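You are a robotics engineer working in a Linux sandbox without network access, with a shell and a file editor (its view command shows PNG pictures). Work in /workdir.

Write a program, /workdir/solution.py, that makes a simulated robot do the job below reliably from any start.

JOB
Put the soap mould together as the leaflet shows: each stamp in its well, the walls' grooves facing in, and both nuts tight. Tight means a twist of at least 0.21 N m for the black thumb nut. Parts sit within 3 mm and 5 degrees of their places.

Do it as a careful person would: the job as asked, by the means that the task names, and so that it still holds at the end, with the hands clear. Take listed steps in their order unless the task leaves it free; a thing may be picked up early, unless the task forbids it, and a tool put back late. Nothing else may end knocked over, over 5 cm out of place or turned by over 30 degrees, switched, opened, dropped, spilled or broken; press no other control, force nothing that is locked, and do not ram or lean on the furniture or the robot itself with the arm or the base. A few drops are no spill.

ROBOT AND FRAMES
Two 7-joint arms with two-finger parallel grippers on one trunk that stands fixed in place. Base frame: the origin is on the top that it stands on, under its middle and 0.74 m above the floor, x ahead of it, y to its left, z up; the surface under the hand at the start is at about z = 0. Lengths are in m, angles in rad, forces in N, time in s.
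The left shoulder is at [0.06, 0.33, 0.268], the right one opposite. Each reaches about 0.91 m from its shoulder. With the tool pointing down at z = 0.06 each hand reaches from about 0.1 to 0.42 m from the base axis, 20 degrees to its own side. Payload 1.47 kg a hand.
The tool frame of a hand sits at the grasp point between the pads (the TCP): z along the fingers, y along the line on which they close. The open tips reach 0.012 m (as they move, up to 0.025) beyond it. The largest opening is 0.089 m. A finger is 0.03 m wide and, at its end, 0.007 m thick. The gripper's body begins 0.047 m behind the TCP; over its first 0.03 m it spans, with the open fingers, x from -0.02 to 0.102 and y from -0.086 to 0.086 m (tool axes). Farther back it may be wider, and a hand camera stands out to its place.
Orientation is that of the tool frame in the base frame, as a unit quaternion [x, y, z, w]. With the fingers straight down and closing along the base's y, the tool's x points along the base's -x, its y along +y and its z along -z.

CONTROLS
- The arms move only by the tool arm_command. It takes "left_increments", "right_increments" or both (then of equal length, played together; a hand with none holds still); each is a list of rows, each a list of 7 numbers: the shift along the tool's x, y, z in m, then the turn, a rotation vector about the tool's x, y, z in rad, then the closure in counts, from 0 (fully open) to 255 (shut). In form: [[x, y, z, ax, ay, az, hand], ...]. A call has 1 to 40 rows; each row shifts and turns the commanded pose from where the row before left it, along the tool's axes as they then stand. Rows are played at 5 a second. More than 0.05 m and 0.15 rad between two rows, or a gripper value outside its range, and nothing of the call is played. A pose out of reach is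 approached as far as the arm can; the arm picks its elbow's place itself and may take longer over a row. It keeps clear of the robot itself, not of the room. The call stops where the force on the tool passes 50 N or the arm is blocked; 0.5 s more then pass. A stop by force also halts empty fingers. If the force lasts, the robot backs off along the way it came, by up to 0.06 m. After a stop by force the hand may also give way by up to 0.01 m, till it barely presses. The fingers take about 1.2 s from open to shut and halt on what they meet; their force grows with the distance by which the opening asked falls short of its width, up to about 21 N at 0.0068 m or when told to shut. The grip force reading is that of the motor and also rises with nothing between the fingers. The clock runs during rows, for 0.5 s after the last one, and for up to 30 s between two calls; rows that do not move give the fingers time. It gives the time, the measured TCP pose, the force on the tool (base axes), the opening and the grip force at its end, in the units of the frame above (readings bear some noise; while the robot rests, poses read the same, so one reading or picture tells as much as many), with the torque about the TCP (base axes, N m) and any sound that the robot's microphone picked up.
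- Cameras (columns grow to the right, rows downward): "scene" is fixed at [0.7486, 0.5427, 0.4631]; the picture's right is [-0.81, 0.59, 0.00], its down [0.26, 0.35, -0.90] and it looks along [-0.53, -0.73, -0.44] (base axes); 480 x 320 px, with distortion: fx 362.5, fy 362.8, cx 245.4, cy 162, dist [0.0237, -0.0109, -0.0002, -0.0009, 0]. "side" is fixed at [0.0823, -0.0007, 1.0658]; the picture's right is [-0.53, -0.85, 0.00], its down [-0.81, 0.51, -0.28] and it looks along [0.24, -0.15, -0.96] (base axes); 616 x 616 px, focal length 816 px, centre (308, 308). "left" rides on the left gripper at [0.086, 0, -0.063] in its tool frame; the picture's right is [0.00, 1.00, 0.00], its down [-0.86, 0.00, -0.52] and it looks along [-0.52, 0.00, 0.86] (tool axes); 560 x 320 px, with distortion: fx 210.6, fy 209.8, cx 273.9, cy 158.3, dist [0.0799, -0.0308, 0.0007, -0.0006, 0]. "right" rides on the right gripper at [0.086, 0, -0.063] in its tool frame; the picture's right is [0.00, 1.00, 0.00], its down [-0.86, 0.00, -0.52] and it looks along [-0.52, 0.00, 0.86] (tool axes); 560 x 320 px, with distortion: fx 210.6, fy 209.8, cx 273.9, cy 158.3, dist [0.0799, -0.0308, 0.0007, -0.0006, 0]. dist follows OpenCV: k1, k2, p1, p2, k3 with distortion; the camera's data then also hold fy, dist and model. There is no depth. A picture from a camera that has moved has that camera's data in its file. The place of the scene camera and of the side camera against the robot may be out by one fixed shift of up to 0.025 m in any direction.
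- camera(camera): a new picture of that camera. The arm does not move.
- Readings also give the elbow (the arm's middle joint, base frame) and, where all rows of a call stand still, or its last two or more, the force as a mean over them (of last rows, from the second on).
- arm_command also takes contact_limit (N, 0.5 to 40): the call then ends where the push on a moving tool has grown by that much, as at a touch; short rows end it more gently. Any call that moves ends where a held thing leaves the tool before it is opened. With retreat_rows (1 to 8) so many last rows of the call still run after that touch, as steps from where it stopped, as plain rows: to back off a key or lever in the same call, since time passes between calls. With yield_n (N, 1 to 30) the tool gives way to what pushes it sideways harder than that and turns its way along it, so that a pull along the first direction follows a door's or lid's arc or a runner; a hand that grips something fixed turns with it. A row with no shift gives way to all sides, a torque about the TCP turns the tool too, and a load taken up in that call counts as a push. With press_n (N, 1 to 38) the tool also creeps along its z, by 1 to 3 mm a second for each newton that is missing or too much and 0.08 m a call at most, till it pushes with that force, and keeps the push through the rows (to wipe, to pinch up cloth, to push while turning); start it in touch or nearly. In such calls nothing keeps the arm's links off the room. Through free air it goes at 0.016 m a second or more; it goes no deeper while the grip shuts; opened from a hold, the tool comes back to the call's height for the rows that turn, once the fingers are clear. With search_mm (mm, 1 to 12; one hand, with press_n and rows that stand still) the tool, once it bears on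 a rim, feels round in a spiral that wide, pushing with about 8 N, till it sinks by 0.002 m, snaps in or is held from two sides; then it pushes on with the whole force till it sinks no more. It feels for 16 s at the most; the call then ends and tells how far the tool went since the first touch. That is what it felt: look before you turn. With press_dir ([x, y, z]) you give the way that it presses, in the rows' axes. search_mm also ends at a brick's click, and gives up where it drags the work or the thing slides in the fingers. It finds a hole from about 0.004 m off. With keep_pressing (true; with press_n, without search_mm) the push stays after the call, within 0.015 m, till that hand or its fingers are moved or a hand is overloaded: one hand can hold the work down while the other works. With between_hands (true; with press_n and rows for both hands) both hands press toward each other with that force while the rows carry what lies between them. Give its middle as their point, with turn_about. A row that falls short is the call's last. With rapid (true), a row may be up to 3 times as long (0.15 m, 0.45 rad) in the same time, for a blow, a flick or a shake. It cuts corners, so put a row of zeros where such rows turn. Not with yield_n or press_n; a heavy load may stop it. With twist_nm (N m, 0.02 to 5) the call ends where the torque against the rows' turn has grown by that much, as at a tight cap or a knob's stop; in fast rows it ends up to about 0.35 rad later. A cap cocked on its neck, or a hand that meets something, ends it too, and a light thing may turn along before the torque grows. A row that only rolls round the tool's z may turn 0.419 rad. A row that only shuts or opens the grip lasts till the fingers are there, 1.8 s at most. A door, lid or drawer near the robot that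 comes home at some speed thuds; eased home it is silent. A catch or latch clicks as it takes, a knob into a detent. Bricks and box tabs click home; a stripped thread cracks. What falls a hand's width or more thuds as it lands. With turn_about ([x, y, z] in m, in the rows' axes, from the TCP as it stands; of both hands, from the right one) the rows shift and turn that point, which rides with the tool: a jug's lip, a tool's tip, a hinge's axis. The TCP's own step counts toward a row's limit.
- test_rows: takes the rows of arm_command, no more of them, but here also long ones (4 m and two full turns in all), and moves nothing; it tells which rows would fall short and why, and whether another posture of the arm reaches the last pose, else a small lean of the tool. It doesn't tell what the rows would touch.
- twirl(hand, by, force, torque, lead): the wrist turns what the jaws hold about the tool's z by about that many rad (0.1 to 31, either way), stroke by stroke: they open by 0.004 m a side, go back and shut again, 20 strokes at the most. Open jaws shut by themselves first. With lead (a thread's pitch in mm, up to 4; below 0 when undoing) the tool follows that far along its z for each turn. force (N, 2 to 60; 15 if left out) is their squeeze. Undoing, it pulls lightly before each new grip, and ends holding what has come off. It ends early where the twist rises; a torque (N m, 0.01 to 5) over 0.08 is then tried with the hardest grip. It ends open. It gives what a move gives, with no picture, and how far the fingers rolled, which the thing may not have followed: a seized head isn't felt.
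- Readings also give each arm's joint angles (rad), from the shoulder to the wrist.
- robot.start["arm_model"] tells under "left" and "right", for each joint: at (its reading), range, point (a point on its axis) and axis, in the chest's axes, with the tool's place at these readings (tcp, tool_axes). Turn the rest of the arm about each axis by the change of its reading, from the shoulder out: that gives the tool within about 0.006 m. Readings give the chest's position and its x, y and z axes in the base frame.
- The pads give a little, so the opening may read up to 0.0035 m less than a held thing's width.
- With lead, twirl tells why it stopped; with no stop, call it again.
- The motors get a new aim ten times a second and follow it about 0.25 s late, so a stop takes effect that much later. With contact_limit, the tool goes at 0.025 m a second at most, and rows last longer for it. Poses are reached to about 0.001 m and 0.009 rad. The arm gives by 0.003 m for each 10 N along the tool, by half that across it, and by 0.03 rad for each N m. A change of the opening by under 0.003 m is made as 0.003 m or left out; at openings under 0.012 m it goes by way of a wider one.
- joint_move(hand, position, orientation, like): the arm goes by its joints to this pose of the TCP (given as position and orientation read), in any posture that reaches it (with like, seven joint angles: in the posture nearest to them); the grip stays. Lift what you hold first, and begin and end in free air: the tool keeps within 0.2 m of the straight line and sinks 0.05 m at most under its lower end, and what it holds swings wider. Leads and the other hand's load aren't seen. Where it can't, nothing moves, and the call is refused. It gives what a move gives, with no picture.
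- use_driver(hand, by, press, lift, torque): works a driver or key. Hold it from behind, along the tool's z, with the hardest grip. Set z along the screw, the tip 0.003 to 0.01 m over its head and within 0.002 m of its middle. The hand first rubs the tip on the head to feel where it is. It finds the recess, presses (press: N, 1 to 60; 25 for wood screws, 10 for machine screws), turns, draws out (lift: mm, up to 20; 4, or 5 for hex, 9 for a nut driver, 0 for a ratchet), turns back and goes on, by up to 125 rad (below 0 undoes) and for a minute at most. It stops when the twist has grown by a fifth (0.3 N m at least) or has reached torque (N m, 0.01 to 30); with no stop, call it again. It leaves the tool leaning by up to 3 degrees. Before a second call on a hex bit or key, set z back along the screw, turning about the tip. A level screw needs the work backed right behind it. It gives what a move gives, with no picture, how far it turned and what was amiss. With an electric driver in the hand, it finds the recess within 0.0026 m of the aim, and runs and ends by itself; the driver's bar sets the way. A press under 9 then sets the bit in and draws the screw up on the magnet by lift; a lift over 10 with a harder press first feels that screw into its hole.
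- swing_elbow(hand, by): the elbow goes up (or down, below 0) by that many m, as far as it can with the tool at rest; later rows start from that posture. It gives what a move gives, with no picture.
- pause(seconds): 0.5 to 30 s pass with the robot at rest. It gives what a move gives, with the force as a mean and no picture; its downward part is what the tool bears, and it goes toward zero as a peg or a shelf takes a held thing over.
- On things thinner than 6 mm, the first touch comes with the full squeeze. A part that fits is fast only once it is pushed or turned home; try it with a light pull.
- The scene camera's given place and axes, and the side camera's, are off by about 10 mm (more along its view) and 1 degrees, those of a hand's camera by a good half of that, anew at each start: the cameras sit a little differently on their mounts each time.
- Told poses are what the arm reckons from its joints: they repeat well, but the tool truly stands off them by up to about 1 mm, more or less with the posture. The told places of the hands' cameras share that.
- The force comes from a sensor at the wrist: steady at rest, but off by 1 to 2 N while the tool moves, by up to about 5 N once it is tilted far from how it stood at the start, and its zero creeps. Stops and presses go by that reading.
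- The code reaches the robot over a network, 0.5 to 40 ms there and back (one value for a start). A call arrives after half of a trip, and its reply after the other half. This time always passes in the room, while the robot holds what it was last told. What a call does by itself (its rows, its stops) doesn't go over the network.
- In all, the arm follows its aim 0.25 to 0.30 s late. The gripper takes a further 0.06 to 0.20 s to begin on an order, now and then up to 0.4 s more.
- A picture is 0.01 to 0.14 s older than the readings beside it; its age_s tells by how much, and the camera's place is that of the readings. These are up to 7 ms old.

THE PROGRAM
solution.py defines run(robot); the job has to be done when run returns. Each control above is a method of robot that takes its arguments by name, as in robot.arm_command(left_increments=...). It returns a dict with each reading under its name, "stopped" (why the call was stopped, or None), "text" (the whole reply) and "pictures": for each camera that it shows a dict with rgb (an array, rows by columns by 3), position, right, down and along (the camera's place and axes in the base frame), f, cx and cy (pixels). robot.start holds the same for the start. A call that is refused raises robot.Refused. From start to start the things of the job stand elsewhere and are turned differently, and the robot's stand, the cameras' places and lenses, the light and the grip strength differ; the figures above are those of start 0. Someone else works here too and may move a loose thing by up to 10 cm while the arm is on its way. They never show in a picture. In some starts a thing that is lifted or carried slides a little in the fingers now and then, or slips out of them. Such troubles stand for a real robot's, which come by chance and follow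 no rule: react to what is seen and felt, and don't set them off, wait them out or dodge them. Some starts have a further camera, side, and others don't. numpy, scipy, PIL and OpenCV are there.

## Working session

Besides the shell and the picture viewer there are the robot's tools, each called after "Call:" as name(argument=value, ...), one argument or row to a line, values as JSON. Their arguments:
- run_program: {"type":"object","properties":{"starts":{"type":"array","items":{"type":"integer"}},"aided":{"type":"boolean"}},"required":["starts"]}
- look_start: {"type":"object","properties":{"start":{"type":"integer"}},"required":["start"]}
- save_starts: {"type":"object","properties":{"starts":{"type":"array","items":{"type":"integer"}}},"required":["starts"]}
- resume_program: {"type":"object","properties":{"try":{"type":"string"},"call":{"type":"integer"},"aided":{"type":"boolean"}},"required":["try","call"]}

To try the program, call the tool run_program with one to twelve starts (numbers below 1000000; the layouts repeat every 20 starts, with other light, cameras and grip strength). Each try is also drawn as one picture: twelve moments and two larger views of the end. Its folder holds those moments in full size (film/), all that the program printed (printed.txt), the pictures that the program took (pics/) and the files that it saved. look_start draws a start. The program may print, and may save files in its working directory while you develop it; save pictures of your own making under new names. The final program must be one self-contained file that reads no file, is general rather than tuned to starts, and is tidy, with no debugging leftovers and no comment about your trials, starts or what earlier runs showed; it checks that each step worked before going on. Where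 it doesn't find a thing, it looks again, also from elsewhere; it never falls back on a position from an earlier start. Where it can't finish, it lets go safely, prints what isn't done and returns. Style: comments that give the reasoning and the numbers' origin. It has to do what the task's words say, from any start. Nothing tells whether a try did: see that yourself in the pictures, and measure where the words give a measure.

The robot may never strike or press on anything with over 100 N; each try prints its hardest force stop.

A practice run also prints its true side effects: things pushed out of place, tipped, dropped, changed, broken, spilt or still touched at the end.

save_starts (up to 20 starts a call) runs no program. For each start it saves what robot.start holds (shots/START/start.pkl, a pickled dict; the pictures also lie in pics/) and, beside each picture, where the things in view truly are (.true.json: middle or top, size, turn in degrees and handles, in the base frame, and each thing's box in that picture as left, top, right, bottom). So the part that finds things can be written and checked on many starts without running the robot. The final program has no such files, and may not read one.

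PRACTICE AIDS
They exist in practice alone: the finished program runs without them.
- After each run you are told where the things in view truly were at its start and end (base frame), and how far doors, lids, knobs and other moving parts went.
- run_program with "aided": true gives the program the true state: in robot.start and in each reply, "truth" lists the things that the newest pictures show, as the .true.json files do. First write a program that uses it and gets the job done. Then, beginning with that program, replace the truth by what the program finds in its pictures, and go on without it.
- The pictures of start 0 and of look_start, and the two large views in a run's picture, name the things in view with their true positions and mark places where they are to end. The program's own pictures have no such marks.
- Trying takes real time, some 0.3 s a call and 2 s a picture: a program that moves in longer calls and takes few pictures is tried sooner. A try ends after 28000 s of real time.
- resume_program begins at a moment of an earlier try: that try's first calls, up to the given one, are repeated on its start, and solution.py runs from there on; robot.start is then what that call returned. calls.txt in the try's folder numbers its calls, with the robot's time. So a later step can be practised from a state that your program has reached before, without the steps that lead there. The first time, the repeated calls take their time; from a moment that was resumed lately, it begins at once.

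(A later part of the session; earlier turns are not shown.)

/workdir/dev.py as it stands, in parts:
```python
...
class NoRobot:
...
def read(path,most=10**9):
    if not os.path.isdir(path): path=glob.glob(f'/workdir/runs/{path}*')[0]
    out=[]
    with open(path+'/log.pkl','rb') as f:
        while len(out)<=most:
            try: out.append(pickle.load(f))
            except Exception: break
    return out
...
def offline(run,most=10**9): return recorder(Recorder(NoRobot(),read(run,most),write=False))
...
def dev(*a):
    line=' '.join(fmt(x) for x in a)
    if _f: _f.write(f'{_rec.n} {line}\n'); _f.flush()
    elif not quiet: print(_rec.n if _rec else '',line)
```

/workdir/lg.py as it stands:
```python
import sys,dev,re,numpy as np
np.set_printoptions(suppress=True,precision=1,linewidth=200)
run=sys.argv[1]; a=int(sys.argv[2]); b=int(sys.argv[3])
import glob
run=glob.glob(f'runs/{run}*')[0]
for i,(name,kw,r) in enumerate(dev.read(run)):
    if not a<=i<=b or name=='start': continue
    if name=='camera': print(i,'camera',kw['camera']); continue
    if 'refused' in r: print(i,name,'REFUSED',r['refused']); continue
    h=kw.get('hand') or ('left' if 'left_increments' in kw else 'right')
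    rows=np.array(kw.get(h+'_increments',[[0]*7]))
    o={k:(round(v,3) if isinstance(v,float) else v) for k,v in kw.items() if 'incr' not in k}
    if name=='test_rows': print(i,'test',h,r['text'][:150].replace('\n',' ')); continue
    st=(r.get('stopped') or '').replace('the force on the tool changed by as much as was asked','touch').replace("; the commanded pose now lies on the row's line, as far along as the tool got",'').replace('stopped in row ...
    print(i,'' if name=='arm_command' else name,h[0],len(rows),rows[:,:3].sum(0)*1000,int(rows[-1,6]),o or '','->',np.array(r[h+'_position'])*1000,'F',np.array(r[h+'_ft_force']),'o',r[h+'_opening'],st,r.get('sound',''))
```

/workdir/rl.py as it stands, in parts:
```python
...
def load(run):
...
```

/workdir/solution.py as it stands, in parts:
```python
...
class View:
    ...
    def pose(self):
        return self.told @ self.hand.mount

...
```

Call:
run_program(
  starts=[0,21,27],
)

```text
start 0: the program ran to its end; ended at 1666 s after 951 calls; force stops 0; side effects: none; picture: runs/019_start0/film.png
truly, at the start (base frame, m): soap mould base middle [0.367, -0.155, 0.047], turned -88.0 degrees; long wall middle [0.239, 0.149, 0.028], turned 90.0 degrees; short wall middle [0.395, 0.213, 0.028], turned 90.0 degrees; cross divider middle [0.447, 0.215, 0.028], turned -90.0 degrees; long wall middle [0.291, 0.149, 0.028], turned 90.0 degrees; short wall middle [0.395, 0.085, 0.028], turned 90.0 degrees; cross divider middle [0.447, 0.081, 0.028], turned -90.0 degrees; long divider middle [0.343, 0.149, 0.028], turned -90.0 degrees; lavender stamp middle [0.222, -0.318, 0.007], turned -157.0 degrees; lavender stamp middle [0.233, -0.383, 0.015], turned -149.0 degrees; pine stamp middle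 [0.398, -0.376, 0.015], turned 177.0 degrees; pine stamp middle [0.399, -0.434, 0.015], turned -176.0 degrees; honey stamp middle [0.451, -0.366, 0.015], turned -90.0 degrees; honey stamp middle [0.451, -0.436, 0.015], turned -90.0 degrees; clamp bar middle [0.37, -0.499, 0.022], turned -4.0 degrees; black thumb nut middle [0.335, -0.578, 0.009], turned 124.0 degrees
truly, at the end (base frame, m): soap mould base middle [0.367, -0.156, 0.047], turned -88.0 degrees; long wall middle [0.425, -0.154, 0.053], turned 92.0 degrees; short wall middle [0.364, -0.06, 0.053], turned -178.0 degrees; cross divider middle [0.369, -0.187, 0.053], turned 2.0 degrees; long wall middle [0.31, -0.158, 0.053], turned -88.0 degrees; short wall middle [0.37, -0.252, 0.053], turned 2.0 degrees; cross divider middle [0.367, -0.125, 0.053], turned 2.0 degrees; long divider middle [0.368, -0.156, 0.053], turned -88.0 degrees; lavender stamp middle [0.392, -0.092, 0.035], turned -65.0 degrees; lavender stamp middle [0.337, -0.094, 0.035], turned 145.0 degrees; pine stamp middle [0.34, -0.157, 0.035], turned -124.0 degrees; pine stamp middle [0.394, -0.154, 0.035], turned -129.0 degrees; honey stamp middle [0.397, -0.217, 0.035], turned -105.0 degrees; honey stamp middle [0.342, -0.219, 0.035], turned -36.0 degrees; clamp bar middle [0.367, -0.156, 0.079], turned 92.0 degrees; black thumb nut middle [0.372, -0.288, 0.094], turned 170.0 degrees
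Trying again: the pine stamp does not sit right.
Trying again: the long wall slipped out of the fingers.
Trying again: the short wall slipped out of the fingers.
The mould is together and both nuts are tight.

start 21: the program crashed; ended at 214 s after 141 calls; force stops 0; side effects: sm stamp0 is still touched; picture: runs/019_start21/film.png
truly, at the start (base frame, m): soap mould base middle [0.309, -0.107, 0.047], turned -88.0 degrees; long wall middle [0.188, 0.201, 0.028], turned 88.0 degrees; short wall middle [0.347, 0.259, 0.028], turned 88.0 degrees; cross divider middle [0.399, 0.26, 0.028], turned -92.0 degrees; long wall middle [0.24, 0.199, 0.028], turned 88.0 degrees; short wall middle [0.342, 0.131, 0.028], turned 88.0 degrees; cross divider middle [0.394, 0.126, 0.028], turned -92.0 degrees; long divider middle [0.292, 0.197, 0.028], turned -92.0 degrees; lavender stamp middle [0.228, -0.552, 0.007], turned 70.0 degrees; lavender stamp middle [0.257, -0.386, 0.015], turned -90.0 degrees; pine stamp middle [0.329, -0.316, 0.015], turned -90.0 degrees; pine stamp middle [0.344, -0.371, 0.015], turned -179.0 degrees; honey stamp middle [0.401, -0.316, 0.015], turned -90.0 degrees; honey stamp middle [0.401, -0.386, 0.015], turned -90.0 degrees; clamp bar middle [0.301, -0.465, 0.022], turned 0.0 degrees; black thumb nut middle [0.217, -0.324, 0.017], turned 47.0 degrees
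truly, at the end (base frame, m): soap mould base middle [0.309, -0.107, 0.047], turned -88.0 degrees; long wall middle [0.188, 0.201, 0.028], turned 88.0 degrees; short wall middle [0.347, 0.259, 0.028], turned 88.0 degrees; cross divider middle [0.399, 0.26, 0.028], turned -92.0 degrees; long wall middle [0.24, 0.199, 0.028], turned 88.0 degrees; short wall middle [0.342, 0.131, 0.028], turned 88.0 degrees; cross divider middle [0.394, 0.126, 0.028], turned -92.0 degrees; long divider middle [0.292, 0.197, 0.028], turned -92.0 degrees; lavender stamp middle [0.332, -0.045, 0.038], turned 125.0 degrees; lavender stamp middle [0.257, -0.386, 0.015], turned -90.0 degrees; pine stamp middle [0.329, -0.316, 0.015], turned -90.0 degrees; pine stamp middle [0.344, -0.371, 0.015], turned -179.0 degrees; honey stamp middle [0.401, -0.316, 0.015], turned -90.0 degrees; honey stamp middle [0.401, -0.386, 0.015], turned -90.0 degrees; clamp bar middle [0.301, -0.465, 0.022], turned 0.0 degrees; black thumb nut middle [0.217, -0.324, 0.017], turned 47.0 degrees
Traceback (most recent call last):
  File "solution.py", line 1736, in run
    job.assemble()
    ~~~~~~~~~~~~^^
  File "solution.py", line 1713, in assemble
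    self.fit_part(kind)
    ~~~~~~~~~~~~~^^^^^^
  File "solution.py", line 1699, in fit_part
    seat = self.seat(hand)
  File "solution.py", line 1525, in seat
    if base is not None and self.insert(hand, base @ local):
                            ~~~~~~~~~~~^^^^^^^^^^^^^^^^^^^^
  File "solution.py", line 1561, in insert
    hand.play(circles + [raised(middle, -1.8 * MM)] * 3)
    ~~~~~~~~~^^^^^^^^^^^^^^^^^^^^^^^^^^^^^^^^^^^^^^^^^^^
  File "solution.py", line 960, in play
    reply = self.note(self.robot.arm_command(**self.rows(part), **options))
                      ~~~~~~~~~~~~~~~~~~~~~~^^^^^^^^^^^^^^^^^^^^^^^^^^^^^^
  File "/workdir/dev.py", line 20, in call
    try: r=getattr(s.r,name)(**kw)
           ~~~~~~~~~~~~~~~~~^^^^^^
Refused: row 1 steps farther than a row can; nothing moved

start 27: the program crashed; ended at 226 s after 155 calls; force stops 0; side effects: sm stamp1 is still touched; picture: runs/019_start27/film.png
truly, at the start (base frame, m): soap mould base middle [0.323, -0.114, 0.047], turned 12.0 degrees; long wall middle [0.23, 0.195, 0.028], turned 90.0 degrees; short wall middle [0.386, 0.259, 0.028], turned 90.0 degrees; cross divider middle [0.438, 0.262, 0.028], turned -90.0 degrees; long wall middle [0.282, 0.195, 0.028], turned 90.0 degrees; short wall middle [0.333, 0.028, 0.005], turned -159.0 degrees; cross divider middle [0.438, 0.128, 0.028], turned -90.0 degrees; long divider middle [0.334, 0.195, 0.028], turned -90.0 degrees; lavender stamp middle [0.306, -0.393, 0.015], turned -91.0 degrees; lavender stamp middle [0.359, -0.261, 0.007], turned -164.0 degrees; pine stamp middle [0.379, -0.316, 0.015], turned -90.0 degrees; pine stamp middle [0.379, -0.386, 0.015], turned -90.0 degrees; honey stamp middle [0.454, -0.299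, 0.015], turned 106.0 degrees; honey stamp middle [0.451, -0.386, 0.015], turned -90.0 degrees; clamp bar middle [0.35, -0.449, 0.022], turned 0.0 degrees; black thumb nut middle [0.254, -0.264, 0.015], turned 173.0 degrees
truly, at the end (base frame, m): soap mould base middle [0.323, -0.114, 0.047], turned 12.0 degrees; long wall middle [0.23, 0.195, 0.028], turned 90.0 degrees; short wall middle [0.386, 0.259, 0.028], turned 90.0 degrees; cross divider middle [0.438, 0.262, 0.028], turned -90.0 degrees; long wall middle [0.282, 0.195, 0.028], turned 90.0 degrees; short wall middle [0.333, 0.028, 0.005], turned -159.0 degrees; cross divider middle [0.438, 0.128, 0.028], turned -90.0 degrees; long divider middle [0.334, 0.195, 0.028], turned -90.0 degrees; lavender stamp middle [0.378, -0.074, 0.035], turned -49.0 degrees; lavender stamp middle [0.39, -0.127, 0.038], turned -138.0 degrees; pine stamp middle [0.379, -0.316, 0.015], turned -90.0 degrees; pine stamp middle [0.379, -0.386, 0.015], turned -90.0 degrees; honey stamp middle [0.454, -0.299, 0.015], turned 106.0 degrees; honey stamp middle [0.451, -0.386, 0.015], turned -90.0 degrees; clamp bar middle [0.35, -0.449, 0.022], turned 0.0 degrees; black thumb nut middle [0.254, -0.264, 0.015], turned 173.0 degrees
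Traceback (most recent call last):
  File "solution.py", line 1736, in run
    job.assemble()
    ~~~~~~~~~~~~^^
  File "solution.py", line 1713, in assemble
    self.fit_part(kind)
    ~~~~~~~~~~~~~^^^^^^
  File "solution.py", line 1699, in fit_part
    seat = self.seat(hand)
  File "solution.py", line 1525, in seat
    if base is not None and self.insert(hand, base @ local):
                            ~~~~~~~~~~~^^^^^^^^^^^^^^^^^^^^
  File "solution.py", line 1561, in insert
    hand.play(circles + [raised(middle, -1.8 * MM)] * 3)
    ~~~~~~~~~^^^^^^^^^^^^^^^^^^^^^^^^^^^^^^^^^^^^^^^^^^^
  File "solution.py", line 960, in play
    reply = self.note(self.robot.arm_command(**self.rows(part), **options))
                      ~~~~~~~~~~~~~~~~~~~~~~^^^^^^^^^^^^^^^^^^^^^^^^^^^^^^
  File "/workdir/dev.py", line 20, in call
    try: r=getattr(s.r,name)(**kw)
           ~~~~~~~~~~~~~~~~~^^^^^^
Refused: row 1 steps farther than a row can; nothing moved
```

```bash
cd /workdir
grep -v "last look\|measure\|found\|refresh\|shut" runs/019_start0/dev.txt | cut -c1-170 | sed -n '8,400p'
```

```text
96   stopped short 0.0007 stopped in row 6 (right hand): the force on the tool changed by as much as was asked; the commanded pose now lies on the row's line, as far alon
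99   in hand <-2.5 -0.1 -1.6|r0.0 p1.1 y0.0> 0.66 84.73
104   in hand <-1.2 -0.0 -0.5|r-0.0 p-0.6 y0.0> 0.72 83.65
104   base <-0.1 -0.2 -0.0|r-0.0 p0.0 y-0.0> 0.69 369.74
106   in hand <-0.4 -0.1 -0.4|r0.0 p0.6 y0.0> 0.57 85.02
109   feed [0.3 0.3 0.1]m [0.20 -0.30 0.40] [0.02 0.07 -0.01] True
113   check lavender stamp <-0.8 0.3 -0.5|r0.1 p-0.5 y-0.0> 0.75 54.09
121 direct lavender stamp right <-2.5 0.0 26.6|r180.0 p12.0 y-0.0> 0.0540 3.00 [-0.17 -0.52 0.00 3.11 -0.24 0.73 -0.79] 1.43
133   in hand <3.3 -0.2 2.1|r-0.0 p-1.1 y0.0> 0.44 76.59
138   in hand <-6.2 0.1 -4.5|r0.0 p0.6 y0.0> 0.70 83.01
138   SLID <-6.2 0.1 -4.5|r0.0 p0.6 y0.0>
138   base <-0.4 0.0 0.0|r-0.0 p0.0 y0.0> 0.72 270.60
140   in hand <3.4 0.1 2.7|r0.0 p-4.1 y-0.0> 0.53 77.90
140   SLID <3.4 0.1 2.7|r0.0 p-4.1 y-0.0>
142   feed [-0.1 0.6 4.5]m [0.30 0.00 0.30] [0.01 0.05 0.01] True
144   feed [-0.6 0.6 4.0]m [0.00 0.20 0.60] [-0.01 0.06 0.01] True
145   in hand <0.3 0.2 0.4|r0.0 p-1.4 y-0.0> 0.48 77.74 <-7.5 -0.2 -5.7|r0.0 p4.1 y-0.0> 0.62
145   SLID <-7.5 -0.2 -5.7|r0.0 p4.1 y-0.0>
149   check lavender stamp <-0.9 -1.3 -0.3|r-2.5 p1.5 y-0.0> 0.86 92.43
157 direct pine stamp right <0.0 0.0 23.5|r180.0 p-0.0 y0.0> 0.0480 0.55 [-0.14 0.02 0.00 2.65 0.01 0.54 0.07] 1.00
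169   in hand <2.3 -0.1 1.9|r-0.0 p-5.3 y0.0> 0.53 75.91
174   in hand <-5.5 -0.0 -3.3|r0.0 p1.5 y0.0> 0.75 80.70
174   SLID <-5.5 -0.0 -3.3|r0.0 p1.5 y0.0>
174   base <-0.0 -0.0 -0.0|r-0.0 p0.0 y0.1> 0.66 362.20
176   in hand <0.6 0.0 0.4|r0.0 p0.0 y0.0> 0.73 79.73
179   feed [0.1 0.1 0.8]m [0.20 -0.20 0.40] [-0.02 0.07 0.01] True
183   check pine stamp <0.0 1.0 -3.0|r1.8 p3.1 y0.0> 0.52 84.15
191   check pine stamp <-1.4 2.8 2.2|r6.5 p3.6 y0.2> 0.60 254.86
191 MISHAP the pine stamp does not sit right 
197 direct pine stamp right <-2.9 0.0 24.6|r180.0 p12.0 y-0.0> 0.0540 0.94 [0.55 -0.11 0.00 2.72 0.01 0.57 0.16] 1.36
208   in hand <-2.4 0.0 -0.4|r0.0 p-1.6 y-0.0> 0.63 80.04
213   in hand <-0.4 -0.1 -0.0|r0.0 p-0.8 y-0.0> 0.72 79.83
213   base <-0.3 -0.1 -0.0|r0.0 p-0.0 y0.1> 0.66 331.70
215   in hand <0.2 0.0 -0.2|r-0.0 p-0.3 y0.0> 0.65 80.01
217   feed [-0.2 -0.5 0.2]m [0.40 0.30 0.40] [-0.05 0.05 0.01] True
221   check pine stamp <1.0 -1.1 -1.9|r-0.6 p-0.9 y0.0> 0.74 94.13
229 direct pine stamp right <0.0 0.0 23.5|r180.0 p-0.0 y0.0> 0.0540 0.25 [-0.30 0.02 0.00 2.67 0.00 0.45 -0.03] 1.00
241   in hand <-3.4 0.1 -2.9|r0.0 p1.8 y0.0> 0.64 83.97
246   in hand <0.2 -0.1 0.6|r0.0 p-1.1 y-0.0> 0.79 82.94
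246   base <-0.2 -0.2 -0.0|r-0.0 p-0.0 y0.0> 0.71 396.44
248   in hand <1.1 -0.1 1.3|r-0.0 p-1.3 y0.0> 0.71 82.96
251   feed [0.4 -0.4 -0.2]m [0.00 0.20 0.50] [-0.06 0.00 0.01] True
255   check pine stamp <0.2 0.1 -1.6|r-0.3 p-0.6 y0.0> 0.65 89.03
263 direct honey stamp right <0.0 0.0 23.5|r180.0 p-0.0 y0.0> 0.0540 0.30 [-0.26 0.19 0.00 2.41 -0.02 0.62 -0.13] 1.00
274   in hand <-2.3 -0.1 -2.1|r-0.0 p-1.4 y0.0> 0.62 79.87
279   in hand <-0.3 -0.0 -0.5|r0.0 p-2.6 y-0.0> 0.83 79.66
279   base <-0.2 -0.3 0.0|r0.0 p-0.0 y0.0> 0.70 249.30
281   in hand <1.6 -0.0 1.6|r-0.0 p-3.0 y0.0> 0.67 77.82
281   SLID <1.6 -0.0 1.6|r-0.0 p-3.0 y0.0>
283   feed [0.3 0.7 4.2]m [1.60 0.60 -0.50] [-30.0 30.0 10.0]m True
285   feed [0.6 0.6 2.4]m [1.60 0.50 0.30] [-40.0 10.0 10.0]m True
286   in hand <-0.4 -0.0 -0.3|r-0.0 p-1.5 y0.0> 0.57 77.72
288   feed [0.7 0.6 2.1]m [0.50 0.50 1.30] [-0.06 0.00 0.02] True
289   in hand <-0.4 -0.2 0.1|r-0.0 p-2.6 y0.0> 0.60 77.52
291   feed [0.7 0.5 2.2]m [-0.40 0.20 1.40] [-0.07 -0.01 0.01] True
292   in hand <0.1 -0.1 0.6|r-0.0 p-3.4 y0.0> 0.62 76.61
294   feed [1.0 0.7 1.9]m [0.00 0.30 1.00] [-0.05 0.03 0.01] True
295   in hand <-0.6 -0.0 0.1|r-0.0 p-2.7 y0.0> 0.61 77.45
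296   feed [1.9 0.5 1.8]m [-2.20 -0.30 7.00] [-0.09 0.00 0.01] False
297   in hand <0.3 -0.0 -0.3|r-0.0 p2.7 y-0.0> 0.53 77.97
298   feed [1.9 0.5 1.6]m [-2.70 -1.10 9.10] [-0.13 0.08 -0.02] False
299   in hand <0.9 -0.1 0.3|r-0.0 p1.8 y-0.0> 0.57 78.92
304   in hand <-1.9 0.0 -1.4|r0.0 p1.8 y0.0> 0.82 79.79
304   base <0.2 -0.4 0.0|r-0.0 p-0.0 y0.0> 0.71 245.60
306   in hand <0.4 0.2 0.7|r-0.0 p0.8 y-0.0> 0.66 77.90
308   feed [0.6 0.3 5.0]m [0.60 0.70 0.10] [-20.0 20.0 10.0]m True
310   feed [1.1 0.4 3.5]m [1.40 0.80 0.30] [-10.0 20.0 20.0]m True
311   in hand <0.1 -0.1 -0.2|r-0.0 p2.7 y-0.0> 0.64 78.93
314   feed [1.0 0.5 1.6]m [0.70 0.60 0.50] [10.0 -10.0 20.0]m True
315   in hand <-1.5 -0.1 -1.3|r-0.0 p3.0 y-0.0> 0.50 80.89 <0.3 -0.1 0.8|r-0.0 p-3.6 y0.0> 0.59
317   feed [1.0 0.5 1.6]m [1.10 0.40 0.70] [-0.04 0.07 0.02] True
318   in hand <-0.5 0.1 -0.6|r-0.0 p2.0 y-0.0> 0.46 79.85 <0.6 0.1 1.0|r-0.0 p-4.1 y-0.0> 0.59
320   feed [1.0 0.5 1.6]m [0.10 0.60 0.70] [-0.06 0.02 0.02] True
321   in hand <-0.6 -0.0 -0.8|r-0.0 p2.7 y-0.0> 0.50 79.89 <-0.4 -0.0 0.2|r0.0 p-3.2 y-0.0> 0.62
322   feed [2.0 0.5 1.6]m [0.20 0.70 5.50] [-0.07 0.09 0.05] False
323   in hand <2.4 -0.1 1.3|r-0.0 p1.3 y-0.0> 0.54 76.97
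323   SLID <2.4 -0.1 1.3|r-0.0 p1.3 y-0.0>
324   feed [3.1 2.1 2.7]m [-1.10 2.80 10.00] [-0.01 0.10 0.00] False
325   in hand <-0.3 0.2 -0.3|r-0.0 p0.9 y-0.0> 0.50 76.99
330   in hand <-3.6 0.0 -2.5|r0.0 p-0.3 y-0.0> 0.81 79.75
330   SLID <-3.6 0.0 -2.5|r0.0 p-0.3 y-0.0>
330   base <0.0 -0.1 0.0|r-0.0 p-0.0 y-0.0> 0.72 240.60
332   in hand <1.0 0.1 1.2|r-0.0 p0.3 y-0.0> 0.66 77.90
335   feed [0.1 -0.4 0.4]m [0.40 0.30 0.20] [-0.08 0.05 0.02] True
339   check honey stamp <-0.5 0.2 2.4|r-0.9 p-1.1 y0.0> 0.77 91.18
347 direct honey stamp right <0.0 0.0 23.5|r180.0 p-0.0 y0.0> 0.0540 0.37 [-0.09 0.15 0.00 2.47 -0.01 0.58 0.43] 1.04
359   in hand <-2.2 0.0 -2.1|r0.0 p-4.6 y-0.0> 0.66 78.75
364   in hand <-1.3 -0.1 -1.0|r0.0 p1.7 y0.0> 0.73 80.72
364   base <0.1 0.4 0.0|r0.0 p0.0 y-0.1> 0.68 375.43
366   in hand <-0.8 -0.1 -1.0|r0.0 p2.8 y0.0> 0.56 81.82
368   feed [-0.3 0.0 1.5]m [0.50 0.20 -0.30] [-0.04 0.07 0.02] True
370   feed [-0.5 -0.3 1.1]m [0.10 0.20 0.80] [-0.07 0.08 0.02] True
374   check honey stamp <0.4 0.4 0.9|r-1.6 p0.9 y-0.0> 0.89 59.73
382 direct long wall left <0.0 -0.0 -27.0|r-0.0 p-0.0 y0.0> 0.0280 0.41 [0.79 -0.38 0.00 3.00 -0.00 0.52 -0.78] 1.00
393   in hand <0.2 -0.0 -0.3|r-0.0 p0.2 y-0.0> 0.89 65.54
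398   in hand <0.0 -0.0 -0.0|r-0.0 p0.1 y-0.0> 0.81 71.48
398   base <0.3 0.0 -0.0|r-0.0 p0.0 y-0.0> 0.79 261.77
400   in hand <0.0 -0.0 -0.1|r-0.0 p0.1 y-0.0> 0.80 71.47
402   feed [0.2 -0.2 34.7]m [-0.30 -0.30 -0.50] [0.03 -0.05 0.03] True
405   feed [-0.1 -0.1 -0.5]m [-0.90 0.30 2.00] [0.28 0.02 0.07] True
409   check long wall <-1.1 -0.3 0.3|r-0.0 p0.6 y-0.1> 0.92 103.51
416 direct long wall left <0.0 0.0 27.0|r180.0 p-0.0 y0.0> 0.0280 1.00 [0.66 -0.22 0.00 2.87 -0.00 0.50 2.23] 1.00
427   in hand <0.3 -0.1 0.3|r0.0 p-0.3 y-0.1> 0.79 71.06
429 MISHAP the long wall slipped out of the fingers <290.6 149.1 144.9|r-0.1 p0.1 y89.9>
436 direct long wall left <0.0 0.0 27.0|r180.0 p-0.0 y0.0> 0.0280 1.01 [0.67 -0.21 0.00 2.85 0.00 0.51 2.24] 1.00
447   in hand <-0.2 -0.1 0.2|r0.0 p0.0 y-0.0> 0.79 65.20
452   in hand <0.2 0.1 0.3|r-0.0 p-0.4 y0.0> 0.71 71.09 <-1.0 -0.1 -0.9|r0.0 p0.6 y-0.1> 0.85
452   SLID <-1.0 -0.1 -0.9|r0.0 p0.6 y-0.1>
452   base <0.4 -0.2 -0.0|r-0.0 p0.0 y0.0> 0.72 170.02
454   in hand <1.5 0.2 1.3|r-0.0 p-1.0 y0.1> 0.69 71.05 <3.7 0.5 3.3|r-0.1 p-1.7 y0.2> 0.76
454   SLID <3.7 0.5 3.3|r-0.1 p-1.7 y0.2>
456   feed [0.5 -0.5 39.2]m [-0.10 -0.10 -0.60] [0.01 -0.05 0.04] True
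458   feed [0.1 -0.2 37.6]m [0.20 -0.50 0.30] [0.12 -0.09 0.10] True
459   in hand <0.4 0.0 0.3|r-0.0 p0.1 y0.1> 0.89 65.05
461   feed [0.4 -0.7 36.4]m [0.30 -1.20 0.10] [0.01 -0.05 0.01] True
462   in hand <-0.1 -0.0 -0.2|r0.0 p0.7 y0.1> 0.86 65.14
464   feed [0.6 -0.6 24.7]m [0.50 -0.20 -0.80] [0.05 -0.01 0.07] True
465   in hand <-1.4 -0.1 0.8|r0.0 p6.5 y0.2> 0.78 64.22 <-1.7 -0.1 0.1|r0.0 p8.4 y0.1> 0.86
465   SLID <-1.7 -0.1 0.1|r0.0 p8.4 y0.1>
467   feed [0.3 -2.1 26.0]m [-0.50 -2.20 0.50] [0.00 -0.03 0.15] True
468   in hand <-0.4 -0.1 0.3|r0.0 p5.4 y0.0> 0.76 64.39
468   SLID <-0.4 -0.1 0.3|r0.0 p5.4 y0.0>
470   feed [0.4 -1.1 16.8]m [0.20 -1.80 -2.10] [-0.16 -0.02 0.17] True
471   in hand <-0.1 -0.1 -0.1|r0.0 p2.1 y-0.0> 0.79 64.00 <-1.5 -0.1 -1.5|r0.0 p3.7 y-0.1> 0.86
471   SLID <-1.5 -0.1 -1.5|r0.0 p3.7 y-0.1>
474   feed [0.4 0.3 0.1]m [-0.60 0.70 -0.60] [0.02 -0.04 0.08] True
478   check long wall <0.1 0.3 -0.5|r0.0 p0.4 y-0.3> 0.90 95.76
486 direct short wall left <-0.0 -0.0 27.0|r180.0 p-0.0 y180.0> 0.0280 0.27 [0.63 0.14 0.00 2.44 -0.00 0.56 -0.94] 1.02
497   in hand <0.6 0.0 -0.3|r0.0 p-0.1 y-0.0> 0.89 63.90
498 MISHAP the short wall slipped out of the fingers <395.2 84.7 57.9|r0.0 p0.0 y89.9>
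506 direct short wall left <-0.0 -0.0 27.0|r180.0 p-0.0 y180.0> 0.0280 0.32 [0.34 -0.03 0.00 2.66 0.00 0.51 -1.24] 1.02
517   in hand <0.4 -0.0 -0.3|r-0.0 p0.1 y0.0> 0.86 63.11
522   in hand <0.2 -0.0 -0.2|r0.0 p0.2 y-0.0> 0.82 64.73
522   base <-0.0 1.5 -0.0|r0.0 p0.0 y0.0> 0.67 326.89
524   in hand <0.2 -0.0 -0.2|r0.0 p0.1 y-0.0> 0.82 64.65
526   feed [-0.4 -0.3 36.4]m [-0.60 -0.20 0.00] [0.00 -0.08 0.03] True
529   feed [-2.9 0.0 27.3]m [-3.70 0.70 2.20] [0.02 -0.02 0.06] True
530   in hand <0.5 -0.2 0.7|r0.1 p-0.4 y0.0> 0.54 64.21 <-0.0 -0.0 1.4|r-0.0 p8.4 y0.0> 0.76
530   SLID <-0.0 -0.0 1.4|r-0.0 p8.4 y0.0>
533   feed [-0.7 -0.2 -0.0]m [-1.60 -0.10 0.30] [0.03 -0.06 0.04] True
537   check short wall <-0.2 0.1 -0.6|r-0.1 p0.3 y-0.3> 0.95 64.10
544 direct short wall left <-0.0 -0.0 27.0|r180.0 p-0.0 y180.0> 0.0280 0.28 [0.62 0.14 0.00 2.44 0.01 0.57 -0.96] 7.81
555   in hand <0.7 0.0 -0.5|r0.0 p-0.0 y0.0> 0.87 63.98
562   in hand <-0.0 0.0 -0.1|r-0.0 p-0.2 y-0.0> 0.73 62.28
562   base <0.2 -0.0 -0.1|r-0.0 p-0.0 y0.0> 0.78 302.74
564   in hand <-0.1 0.1 -0.0|r-0.0 p-0.1 y-0.0> 0.76 62.28
566   feed [0.1 -0.5 35.4]m [-0.70 -0.20 0.00] [0.03 -0.10 0.03] True
569   feed [0.1 -0.3 1.4]m [-0.40 0.00 -0.40] [0.06 -0.05 0.05] True
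573   check short wall <0.4 -0.3 -1.4|r-0.0 p0.2 y0.0> 0.90 65.03
580 direct long divider left <0.0 0.0 27.0|r180.0 p-0.0 y0.0> 0.0220 0.28 [0.57 -0.08 0.00 2.72 0.00 0.50 -1.00] 1.00
591   in hand <-1.0 -0.2 -0.6|r0.0 p0.9 y-0.1> 0.90 40.52
596   in hand <-0.3 0.0 -2.3|r-0.0 p1.0 y-0.0> 0.76 40.38
596   SLID <-0.3 0.0 -2.3|r-0.0 p1.0 y-0.0>
596   base <0.6 -0.6 -0.0|r-0.0 p0.0 y-0.1> 0.66 205.25
598   in hand <-0.5 0.0 -0.4|r-0.0 p0.0 y-0.0> 0.78 40.34
602   feed [0.8 -0.9 1.1]m [-0.40 0.00 0.80] [0.16 -0.06 0.02] True
606   check long divider <0.2 0.1 1.7|r179.8 p-0.6 y-0.1> 0.72 82.98
613   check long divider <1.2 -0.2 -0.2|r-0.7 p-0.2 y-0.1> 0.65 310.05
619 direct cross divider left <27.0 0.0 27.0|r180.0 p-0.0 y0.0> 0.0220 0.27 [0.62 0.29 0.00 2.22 -0.00 0.63 -0.95] 1.03
630   in hand <2.0 0.1 -0.8|r0.0 p-2.4 y0.1> 0.74 26.86
635   in hand <-0.4 0.0 0.1|r0.0 p-0.3 y0.0> 0.87 26.01
635   base <-0.1 -0.1 -0.1|r-0.0 p0.0 y0.0> 0.80 354.67
637   in hand <-2.4 -0.1 1.4|r0.0 p2.2 y-0.1> 0.85 24.56
637   SLID <-2.4 -0.1 1.4|r0.0 p2.2 y-0.1>
639   feed [0.5 -0.5 39.0]m [-0.30 -0.40 0.50] [0.01 -0.07 0.01] True
641   feed [0.0 -0.8 38.8]m [-0.30 0.00 0.50] [-0.01 -0.09 0.02] True
642   in hand <-0.3 -0.0 0.5|r0.0 p0.7 y-0.0> 0.75 24.18
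644   feed [0.7 -1.3 38.7]m [-0.60 0.10 0.90] [0.01 -0.08 0.02] True
645   in hand <-0.1 -0.0 0.3|r0.0 p0.3 y-0.0> 0.68 24.43
647   feed [-0.6 -1.3 38.0]m [-2.10 -0.20 1.30] [30.0 -10.0 20.0]m True
648   in hand <-0.1 -0.1 0.4|r0.0 p0.1 y-0.0> 0.82 24.65
650   feed [-1.7 -1.3 37.0]m [-3.70 0.60 2.40] [0.07 0.06 0.04] True
651   in hand <-0.3 -0.1 0.5|r0.0 p0.3 y-0.0> 0.79 24.50
654   feed [-0.9 -0.9 1.2]m [-4.00 0.00 3.80] [0.06 0.34 -0.01] False
658   check cross divider <-0.2 -0.1 0.2|r0.0 p-0.3 y-0.3> 0.84 45.73
665 direct cross divider left <27.0 0.0 27.0|r180.0 p-0.0 y0.0> 0.0220 0.32 [0.35 0.14 0.00 2.45 0.01 0.56 -1.23] 3.13
676   in hand <0.1 -0.1 0.6|r0.0 p0.7 y-0.0> 0.74 24.94
681   in hand <1.3 0.1 -0.5|r0.0 p-2.1 y0.1> 0.83 26.28
681   SLID <1.3 0.1 -0.5|r0.0 p-2.1 y0.1>
681   base <0.2 0.0 -0.1|r-0.0 p0.0 y0.1> 0.81 351.76
683   in hand <-1.6 -0.0 0.5|r0.0 p1.7 y-0.0> 0.82 25.24
683   SLID <-1.6 -0.0 0.5|r0.0 p1.7 y-0.0>
687   feed [0.0 -0.9 0.1]m [-0.40 0.10 0.70] [-0.01 -0.08 0.01] True
691   check cross divider <0.2 -0.4 0.3|r-179.9 p0.4 y-0.0> 0.84 43.52
698   check cross divider <-0.8 -0.5 -0.9|r-0.1 p0.0 y-0.0> 0.91 165.11
704 direct clamp bar right <0.0 0.0 20.1|r180.0 p-0.0 y0.0> 0.0320 0.25 [-0.50 0.01 0.00 2.67 0.00 0.46 -0.43] 1.04
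715   in hand <0.0 0.2 0.4|r-0.0 p0.2 y0.1> 0.81 46.10
720   in hand <0.3 -0.0 -1.5|r0.0 p-1.4 y-0.1> 0.85 51.38
720   SLID <0.3 -0.0 -1.5|r0.0 p-1.4 y-0.1>
720   base <0.1 -0.2 -0.0|r0.0 p-0.0 y-0.1> 0.64 87.00
722   in hand <0.0 0.0 0.1|r-0.0 p-0.1 y-0.0> 0.81 50.93
726   feed [-0.1 0.1 -1.8]m [0.30 0.40 0.30] [-0.17 0.01 0.01] True
730   check clamp bar <0.2 -0.4 0.4|r0.0 p0.2 y0.0> 0.74 126.82
743 direct thumb nut right <0.0 0.0 19.9|r180.0 p-0.0 y0.0> 0.0480 0.41 [-0.05 -0.23 0.00 2.95 0.00 0.41 1.52] 1.00
755   in hand <0.4 0.0 0.6|r-0.0 p-0.7 y0.0> 0.58 78.00
760   in hand <-1.7 -0.0 -1.5|r-0.0 p-0.9 y0.0> 0.52 78.94
760   base <-0.1 0.1 0.0|r-0.0 p-0.0 y-0.0> 0.72 219.69
762   in hand <2.5 -0.0 1.4|r0.0 p-1.7 y-0.0> 0.53 75.00
762   SLID <2.5 -0.0 1.4|r0.0 p-1.7 y-0.0>
764   feed [0.6 0.8 1.0]m [0.40 0.40 0.20] [40.0 40.0 40.0]m True
817   twirl 38.00 [-0.5 -0.3 -7.6]m [0.10 0.00 -0.10] [0.41 0.04 0.38 2.35 -0.02 0.76 0.52] the twist at the wrist rose to the torque asked for
821   check thumb nut <0.2 -0.7 -0.8|r0.7 p-1.0 y-0.0> 0.58 76.13
872 direct thumb nut right <-4.2 0.0 19.6|r180.0 p-12.0 y0.0> 0.0480 0.31 [-0.74 0.08 0.00 2.69 0.07 0.30 -0.35] 1.36
884   in hand <-0.6 -0.0 -0.8|r0.0 p-1.9 y0.0> 0.47 79.00
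889   in hand <-1.9 0.0 -1.4|r-0.0 p-4.4 y0.0> 0.49 81.00
889   SLID <-1.9 0.0 -1.4|r-0.0 p-4.4 y0.0>
889   base <0.4 -0.5 -0.0|r-0.0 p-0.0 y0.1> 0.83 176.90
891   in hand <-0.3 -0.0 -0.2|r-0.0 p-1.0 y0.0> 0.50 81.00
893   feed [0.8 -0.1 -1.0]m [0.20 -0.60 0.10] [0.07 0.06 0.05] True
946   twirl 37.99 [-0.2 -0.3 -8.2]m [0.10 -0.60 -0.70] [0.16 -0.35 -0.03 2.75 -0.01 0.74 -0.49] the twist at the wrist rose to the torque asked for
950   check thumb nut <0.5 -0.4 -1.3|r0.8 p1.1 y0.0> 0.64 73.40
```

```bash
cd /workdir && for s in 21 27; do tail -n 14 runs/019_start$s/dev.txt | cut -c1-170; done
```

```text
125   in hand <-2.2 -0.0 -1.1|r-0.0 p3.1 y-0.0> 0.43 75.00 <-4.9 -0.2 -1.7|r-0.0 p-2.3 y-0.0> 0.52
125   SLID <-4.9 -0.2 -1.7|r-0.0 p-2.3 y-0.0>
130   in hand <-5.4 0.3 -3.0|r-0.0 p-0.4 y0.0> 0.62 81.76
130   SLID <-5.4 0.3 -3.0|r-0.0 p-0.4 y0.0>
130   base <-0.2 0.1 -0.0|r-0.0 p0.0 y0.0> 0.73 378.15
132   in hand <-1.6 0.2 -1.3|r-0.0 p2.0 y-0.0> 0.58 81.80 <-3.0 -0.2 -1.9|r-0.0 p1.3 y-0.0> 0.65
132   SLID <-3.0 -0.2 -1.9|r-0.0 p1.3 y-0.0>
134   feed [-0.3 -0.1 1.6]m [-0.40 0.30 0.10] [-0.02 -0.05 0.01] True
136   feed [-0.7 -0.3 1.5]m [-0.70 -0.60 0.80] [-10.0 0.0 10.0]m True
137   in hand <0.6 -0.1 0.5|r-0.0 p-0.3 y0.0> 0.46 82.60 <8.9 -0.0 4.7|r0.0 p2.9 y0.0> 0.52
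137   SLID <8.9 -0.0 4.7|r0.0 p2.9 y0.0>
139   feed [3.7 3.9 7.8]m [-0.10 0.10 -0.40] [20.0 -40.0 10.0]m True
140   in hand <-1.7 0.1 -2.0|r-0.0 p0.7 y0.0> 0.42 79.00 <-1.2 -0.3 0.6|r0.0 p-8.9 y-0.0> 0.57
140   SLID <-1.2 -0.3 0.6|r0.0 p-8.9 y-0.0>
135   measure lavender stamp <357.3 -260.7 6.9|r0.3 p1.2 y-0.0> 0.76 -> <357.6 -260.8 7.2|r0.0 p0.0 y-0.0> 0.77
138   shut 0.0352 [-0.30 -0.70 4.30] [-0.14 0.10 -0.01]
139   in hand <-1.1 -0.2 -1.9|r-0.0 p0.1 y-0.0> 0.57 80.00
144   in hand <1.6 0.1 -1.0|r-0.0 p-5.4 y0.0> 0.74 79.00 <1.0 0.1 -2.1|r0.0 p0.3 y0.0> 0.81
144   base <-0.1 -0.4 0.1|r-0.0 p-0.0 y0.0> 0.82 332.96
146   in hand <1.8 0.0 -1.2|r-0.0 p-6.8 y0.0> 0.68 79.96 <8.1 0.1 -0.1|r0.0 p9.0 y0.0> 0.74
146   SLID <8.1 0.1 -0.1|r0.0 p9.0 y0.0>
147   feed [3.2 0.5 11.7]m [0.30 0.20 1.00] [-0.07 0.01 0.01] True
149   feed [1.2 0.8 12.2]m [0.60 0.50 0.90] [-0.08 0.01 0.00] True
150   in hand <2.4 0.0 6.3|r0.0 p0.1 y-0.0> 0.56 68.00 <-6.7 0.1 -3.3|r-0.0 p-6.6 y0.0> 0.75
150   SLID <-6.7 0.1 -3.3|r-0.0 p-6.6 y0.0>
153   feed [1.2 0.3 4.5]m [0.30 0.30 0.20] [-0.07 0.08 0.01] True
154   in hand <-1.7 0.1 -2.9|r0.0 p-0.2 y-0.0> 0.57 84.00 <0.8 -0.2 1.8|r0.0 p-9.5 y-0.0> 0.73
154   SLID <0.8 -0.2 1.8|r0.0 p-9.5 y-0.0>
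```

```bash
cd /workdir && export OMP_NUM_THREADS=1 OPENBLAS_NUM_THREADS=1 && python lg.py 019_start0 426 430 | cut -c1-250; python lg.py 019_start0 496 499 | cut -c1-250; python - <<'E'
import dev
L=dev.read('019_start0',500)
for i in (428,429,498): print(i,L[i][2]['t'],L[i][2]['stopped'],[k for k in L[i][2] if not k.startswith(('left','right','chest'))])
E
cat > t7.py <<'E'
# collect in-hand pictures by replaying a run with its own solution
import sys,glob,pickle,importlib.util,dev,numpy as np
out=[]
for run in sys.argv[1:]:
    path=glob.glob(f'runs/{run}*')[0]
    spec=importlib.util.spec_from_file_location('old',path+'/solution.py'); m=importlib.util.module_from_spec(spec); spec.loader.exec_module(m)
    dev.quiet=True; rob=dev.offline(path)
    f=m.slide_of
    def hook(load,view,far=True):
        if not far: load.first=load.pose.copy()
        out.append((run,rob.n,load.kind.name,load.first,far)); return f(load,view,far)
    m.slide_of=hook
    try: m.run(rob)
    except (dev.End,dev.NoRobot.Refused): pass
pickle.dump(out,open('v/inhand.pkl','wb')); print(len(out))
E
time python t7.py 019_start0 019_start21 019_start27
```

```text
426  l 1 [0. 0. 0.] 255  -> [291.6 149.2  54.7] F [-0.3 -0.2  0.4] o 0.0101  
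427 camera left
428  l 3 [ -0.  -0. -30.] 255 {'contact_limit': 8} -> [291.4 148.6  84.5] F [ 0.  -0.2 -0.6] o 0.0101  
429  l 3 [ -0.  -0. -87.] 255  -> [290.6 149.5 171.6] F [ 0.  -0.1 -0.6] o 0.0 R3 (left): the held thing left the tool; the commanded pose is now the measured one 
430  l 1 [0. 0. 0.] 0  -> [290.5 149.8 171.8] F [ 0.  -0.2 -0.1] o 0.0889  
496  l 1 [-0.  0.  0.] 255  -> [395.2  84.6  55. ] F [-0.5  0.  -0.1] o 0.0101  
497 camera left
498  l 3 [  0.   0. -30.] 255 {'contact_limit': 8} -> [395.2  84.7  84.9] F [ 0.  -0.4 -0.6] o 0.0 R3 (left): the held thing left the tool; the commanded pose is now the measured one 
499  l 3 [ -0.2   0.  -65.1] 255  -> [394.5  84.8 150.6] F [-0.2  0.3 -0.5] o 0.0  
428 552.9 None ['stopped', 'text', 't', 'pictures']
429 554.0 stopped in row 3 (left hand): the held thing left the tool; the commanded pose is now the measured one ['stopped', 'text', 't', 'stopped in row 3 (left hand)', 'pictures']
498 654.7 stopped in row 3 (left hand): the held thing left the tool; the commanded pose is now the measured one ['stopped', 'text', 't', 'stopped in row 3 (left hand)', 'pictures']
Trying again: the pine stamp does not sit right.
Trying again: the long wall slipped out of the fingers.
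Trying again: the short wall slipped out of the fingers.
The mould is together and both nuts are tight.
105
real	3m4.786s
user	2m45.378s
sys	0m11.496s
```

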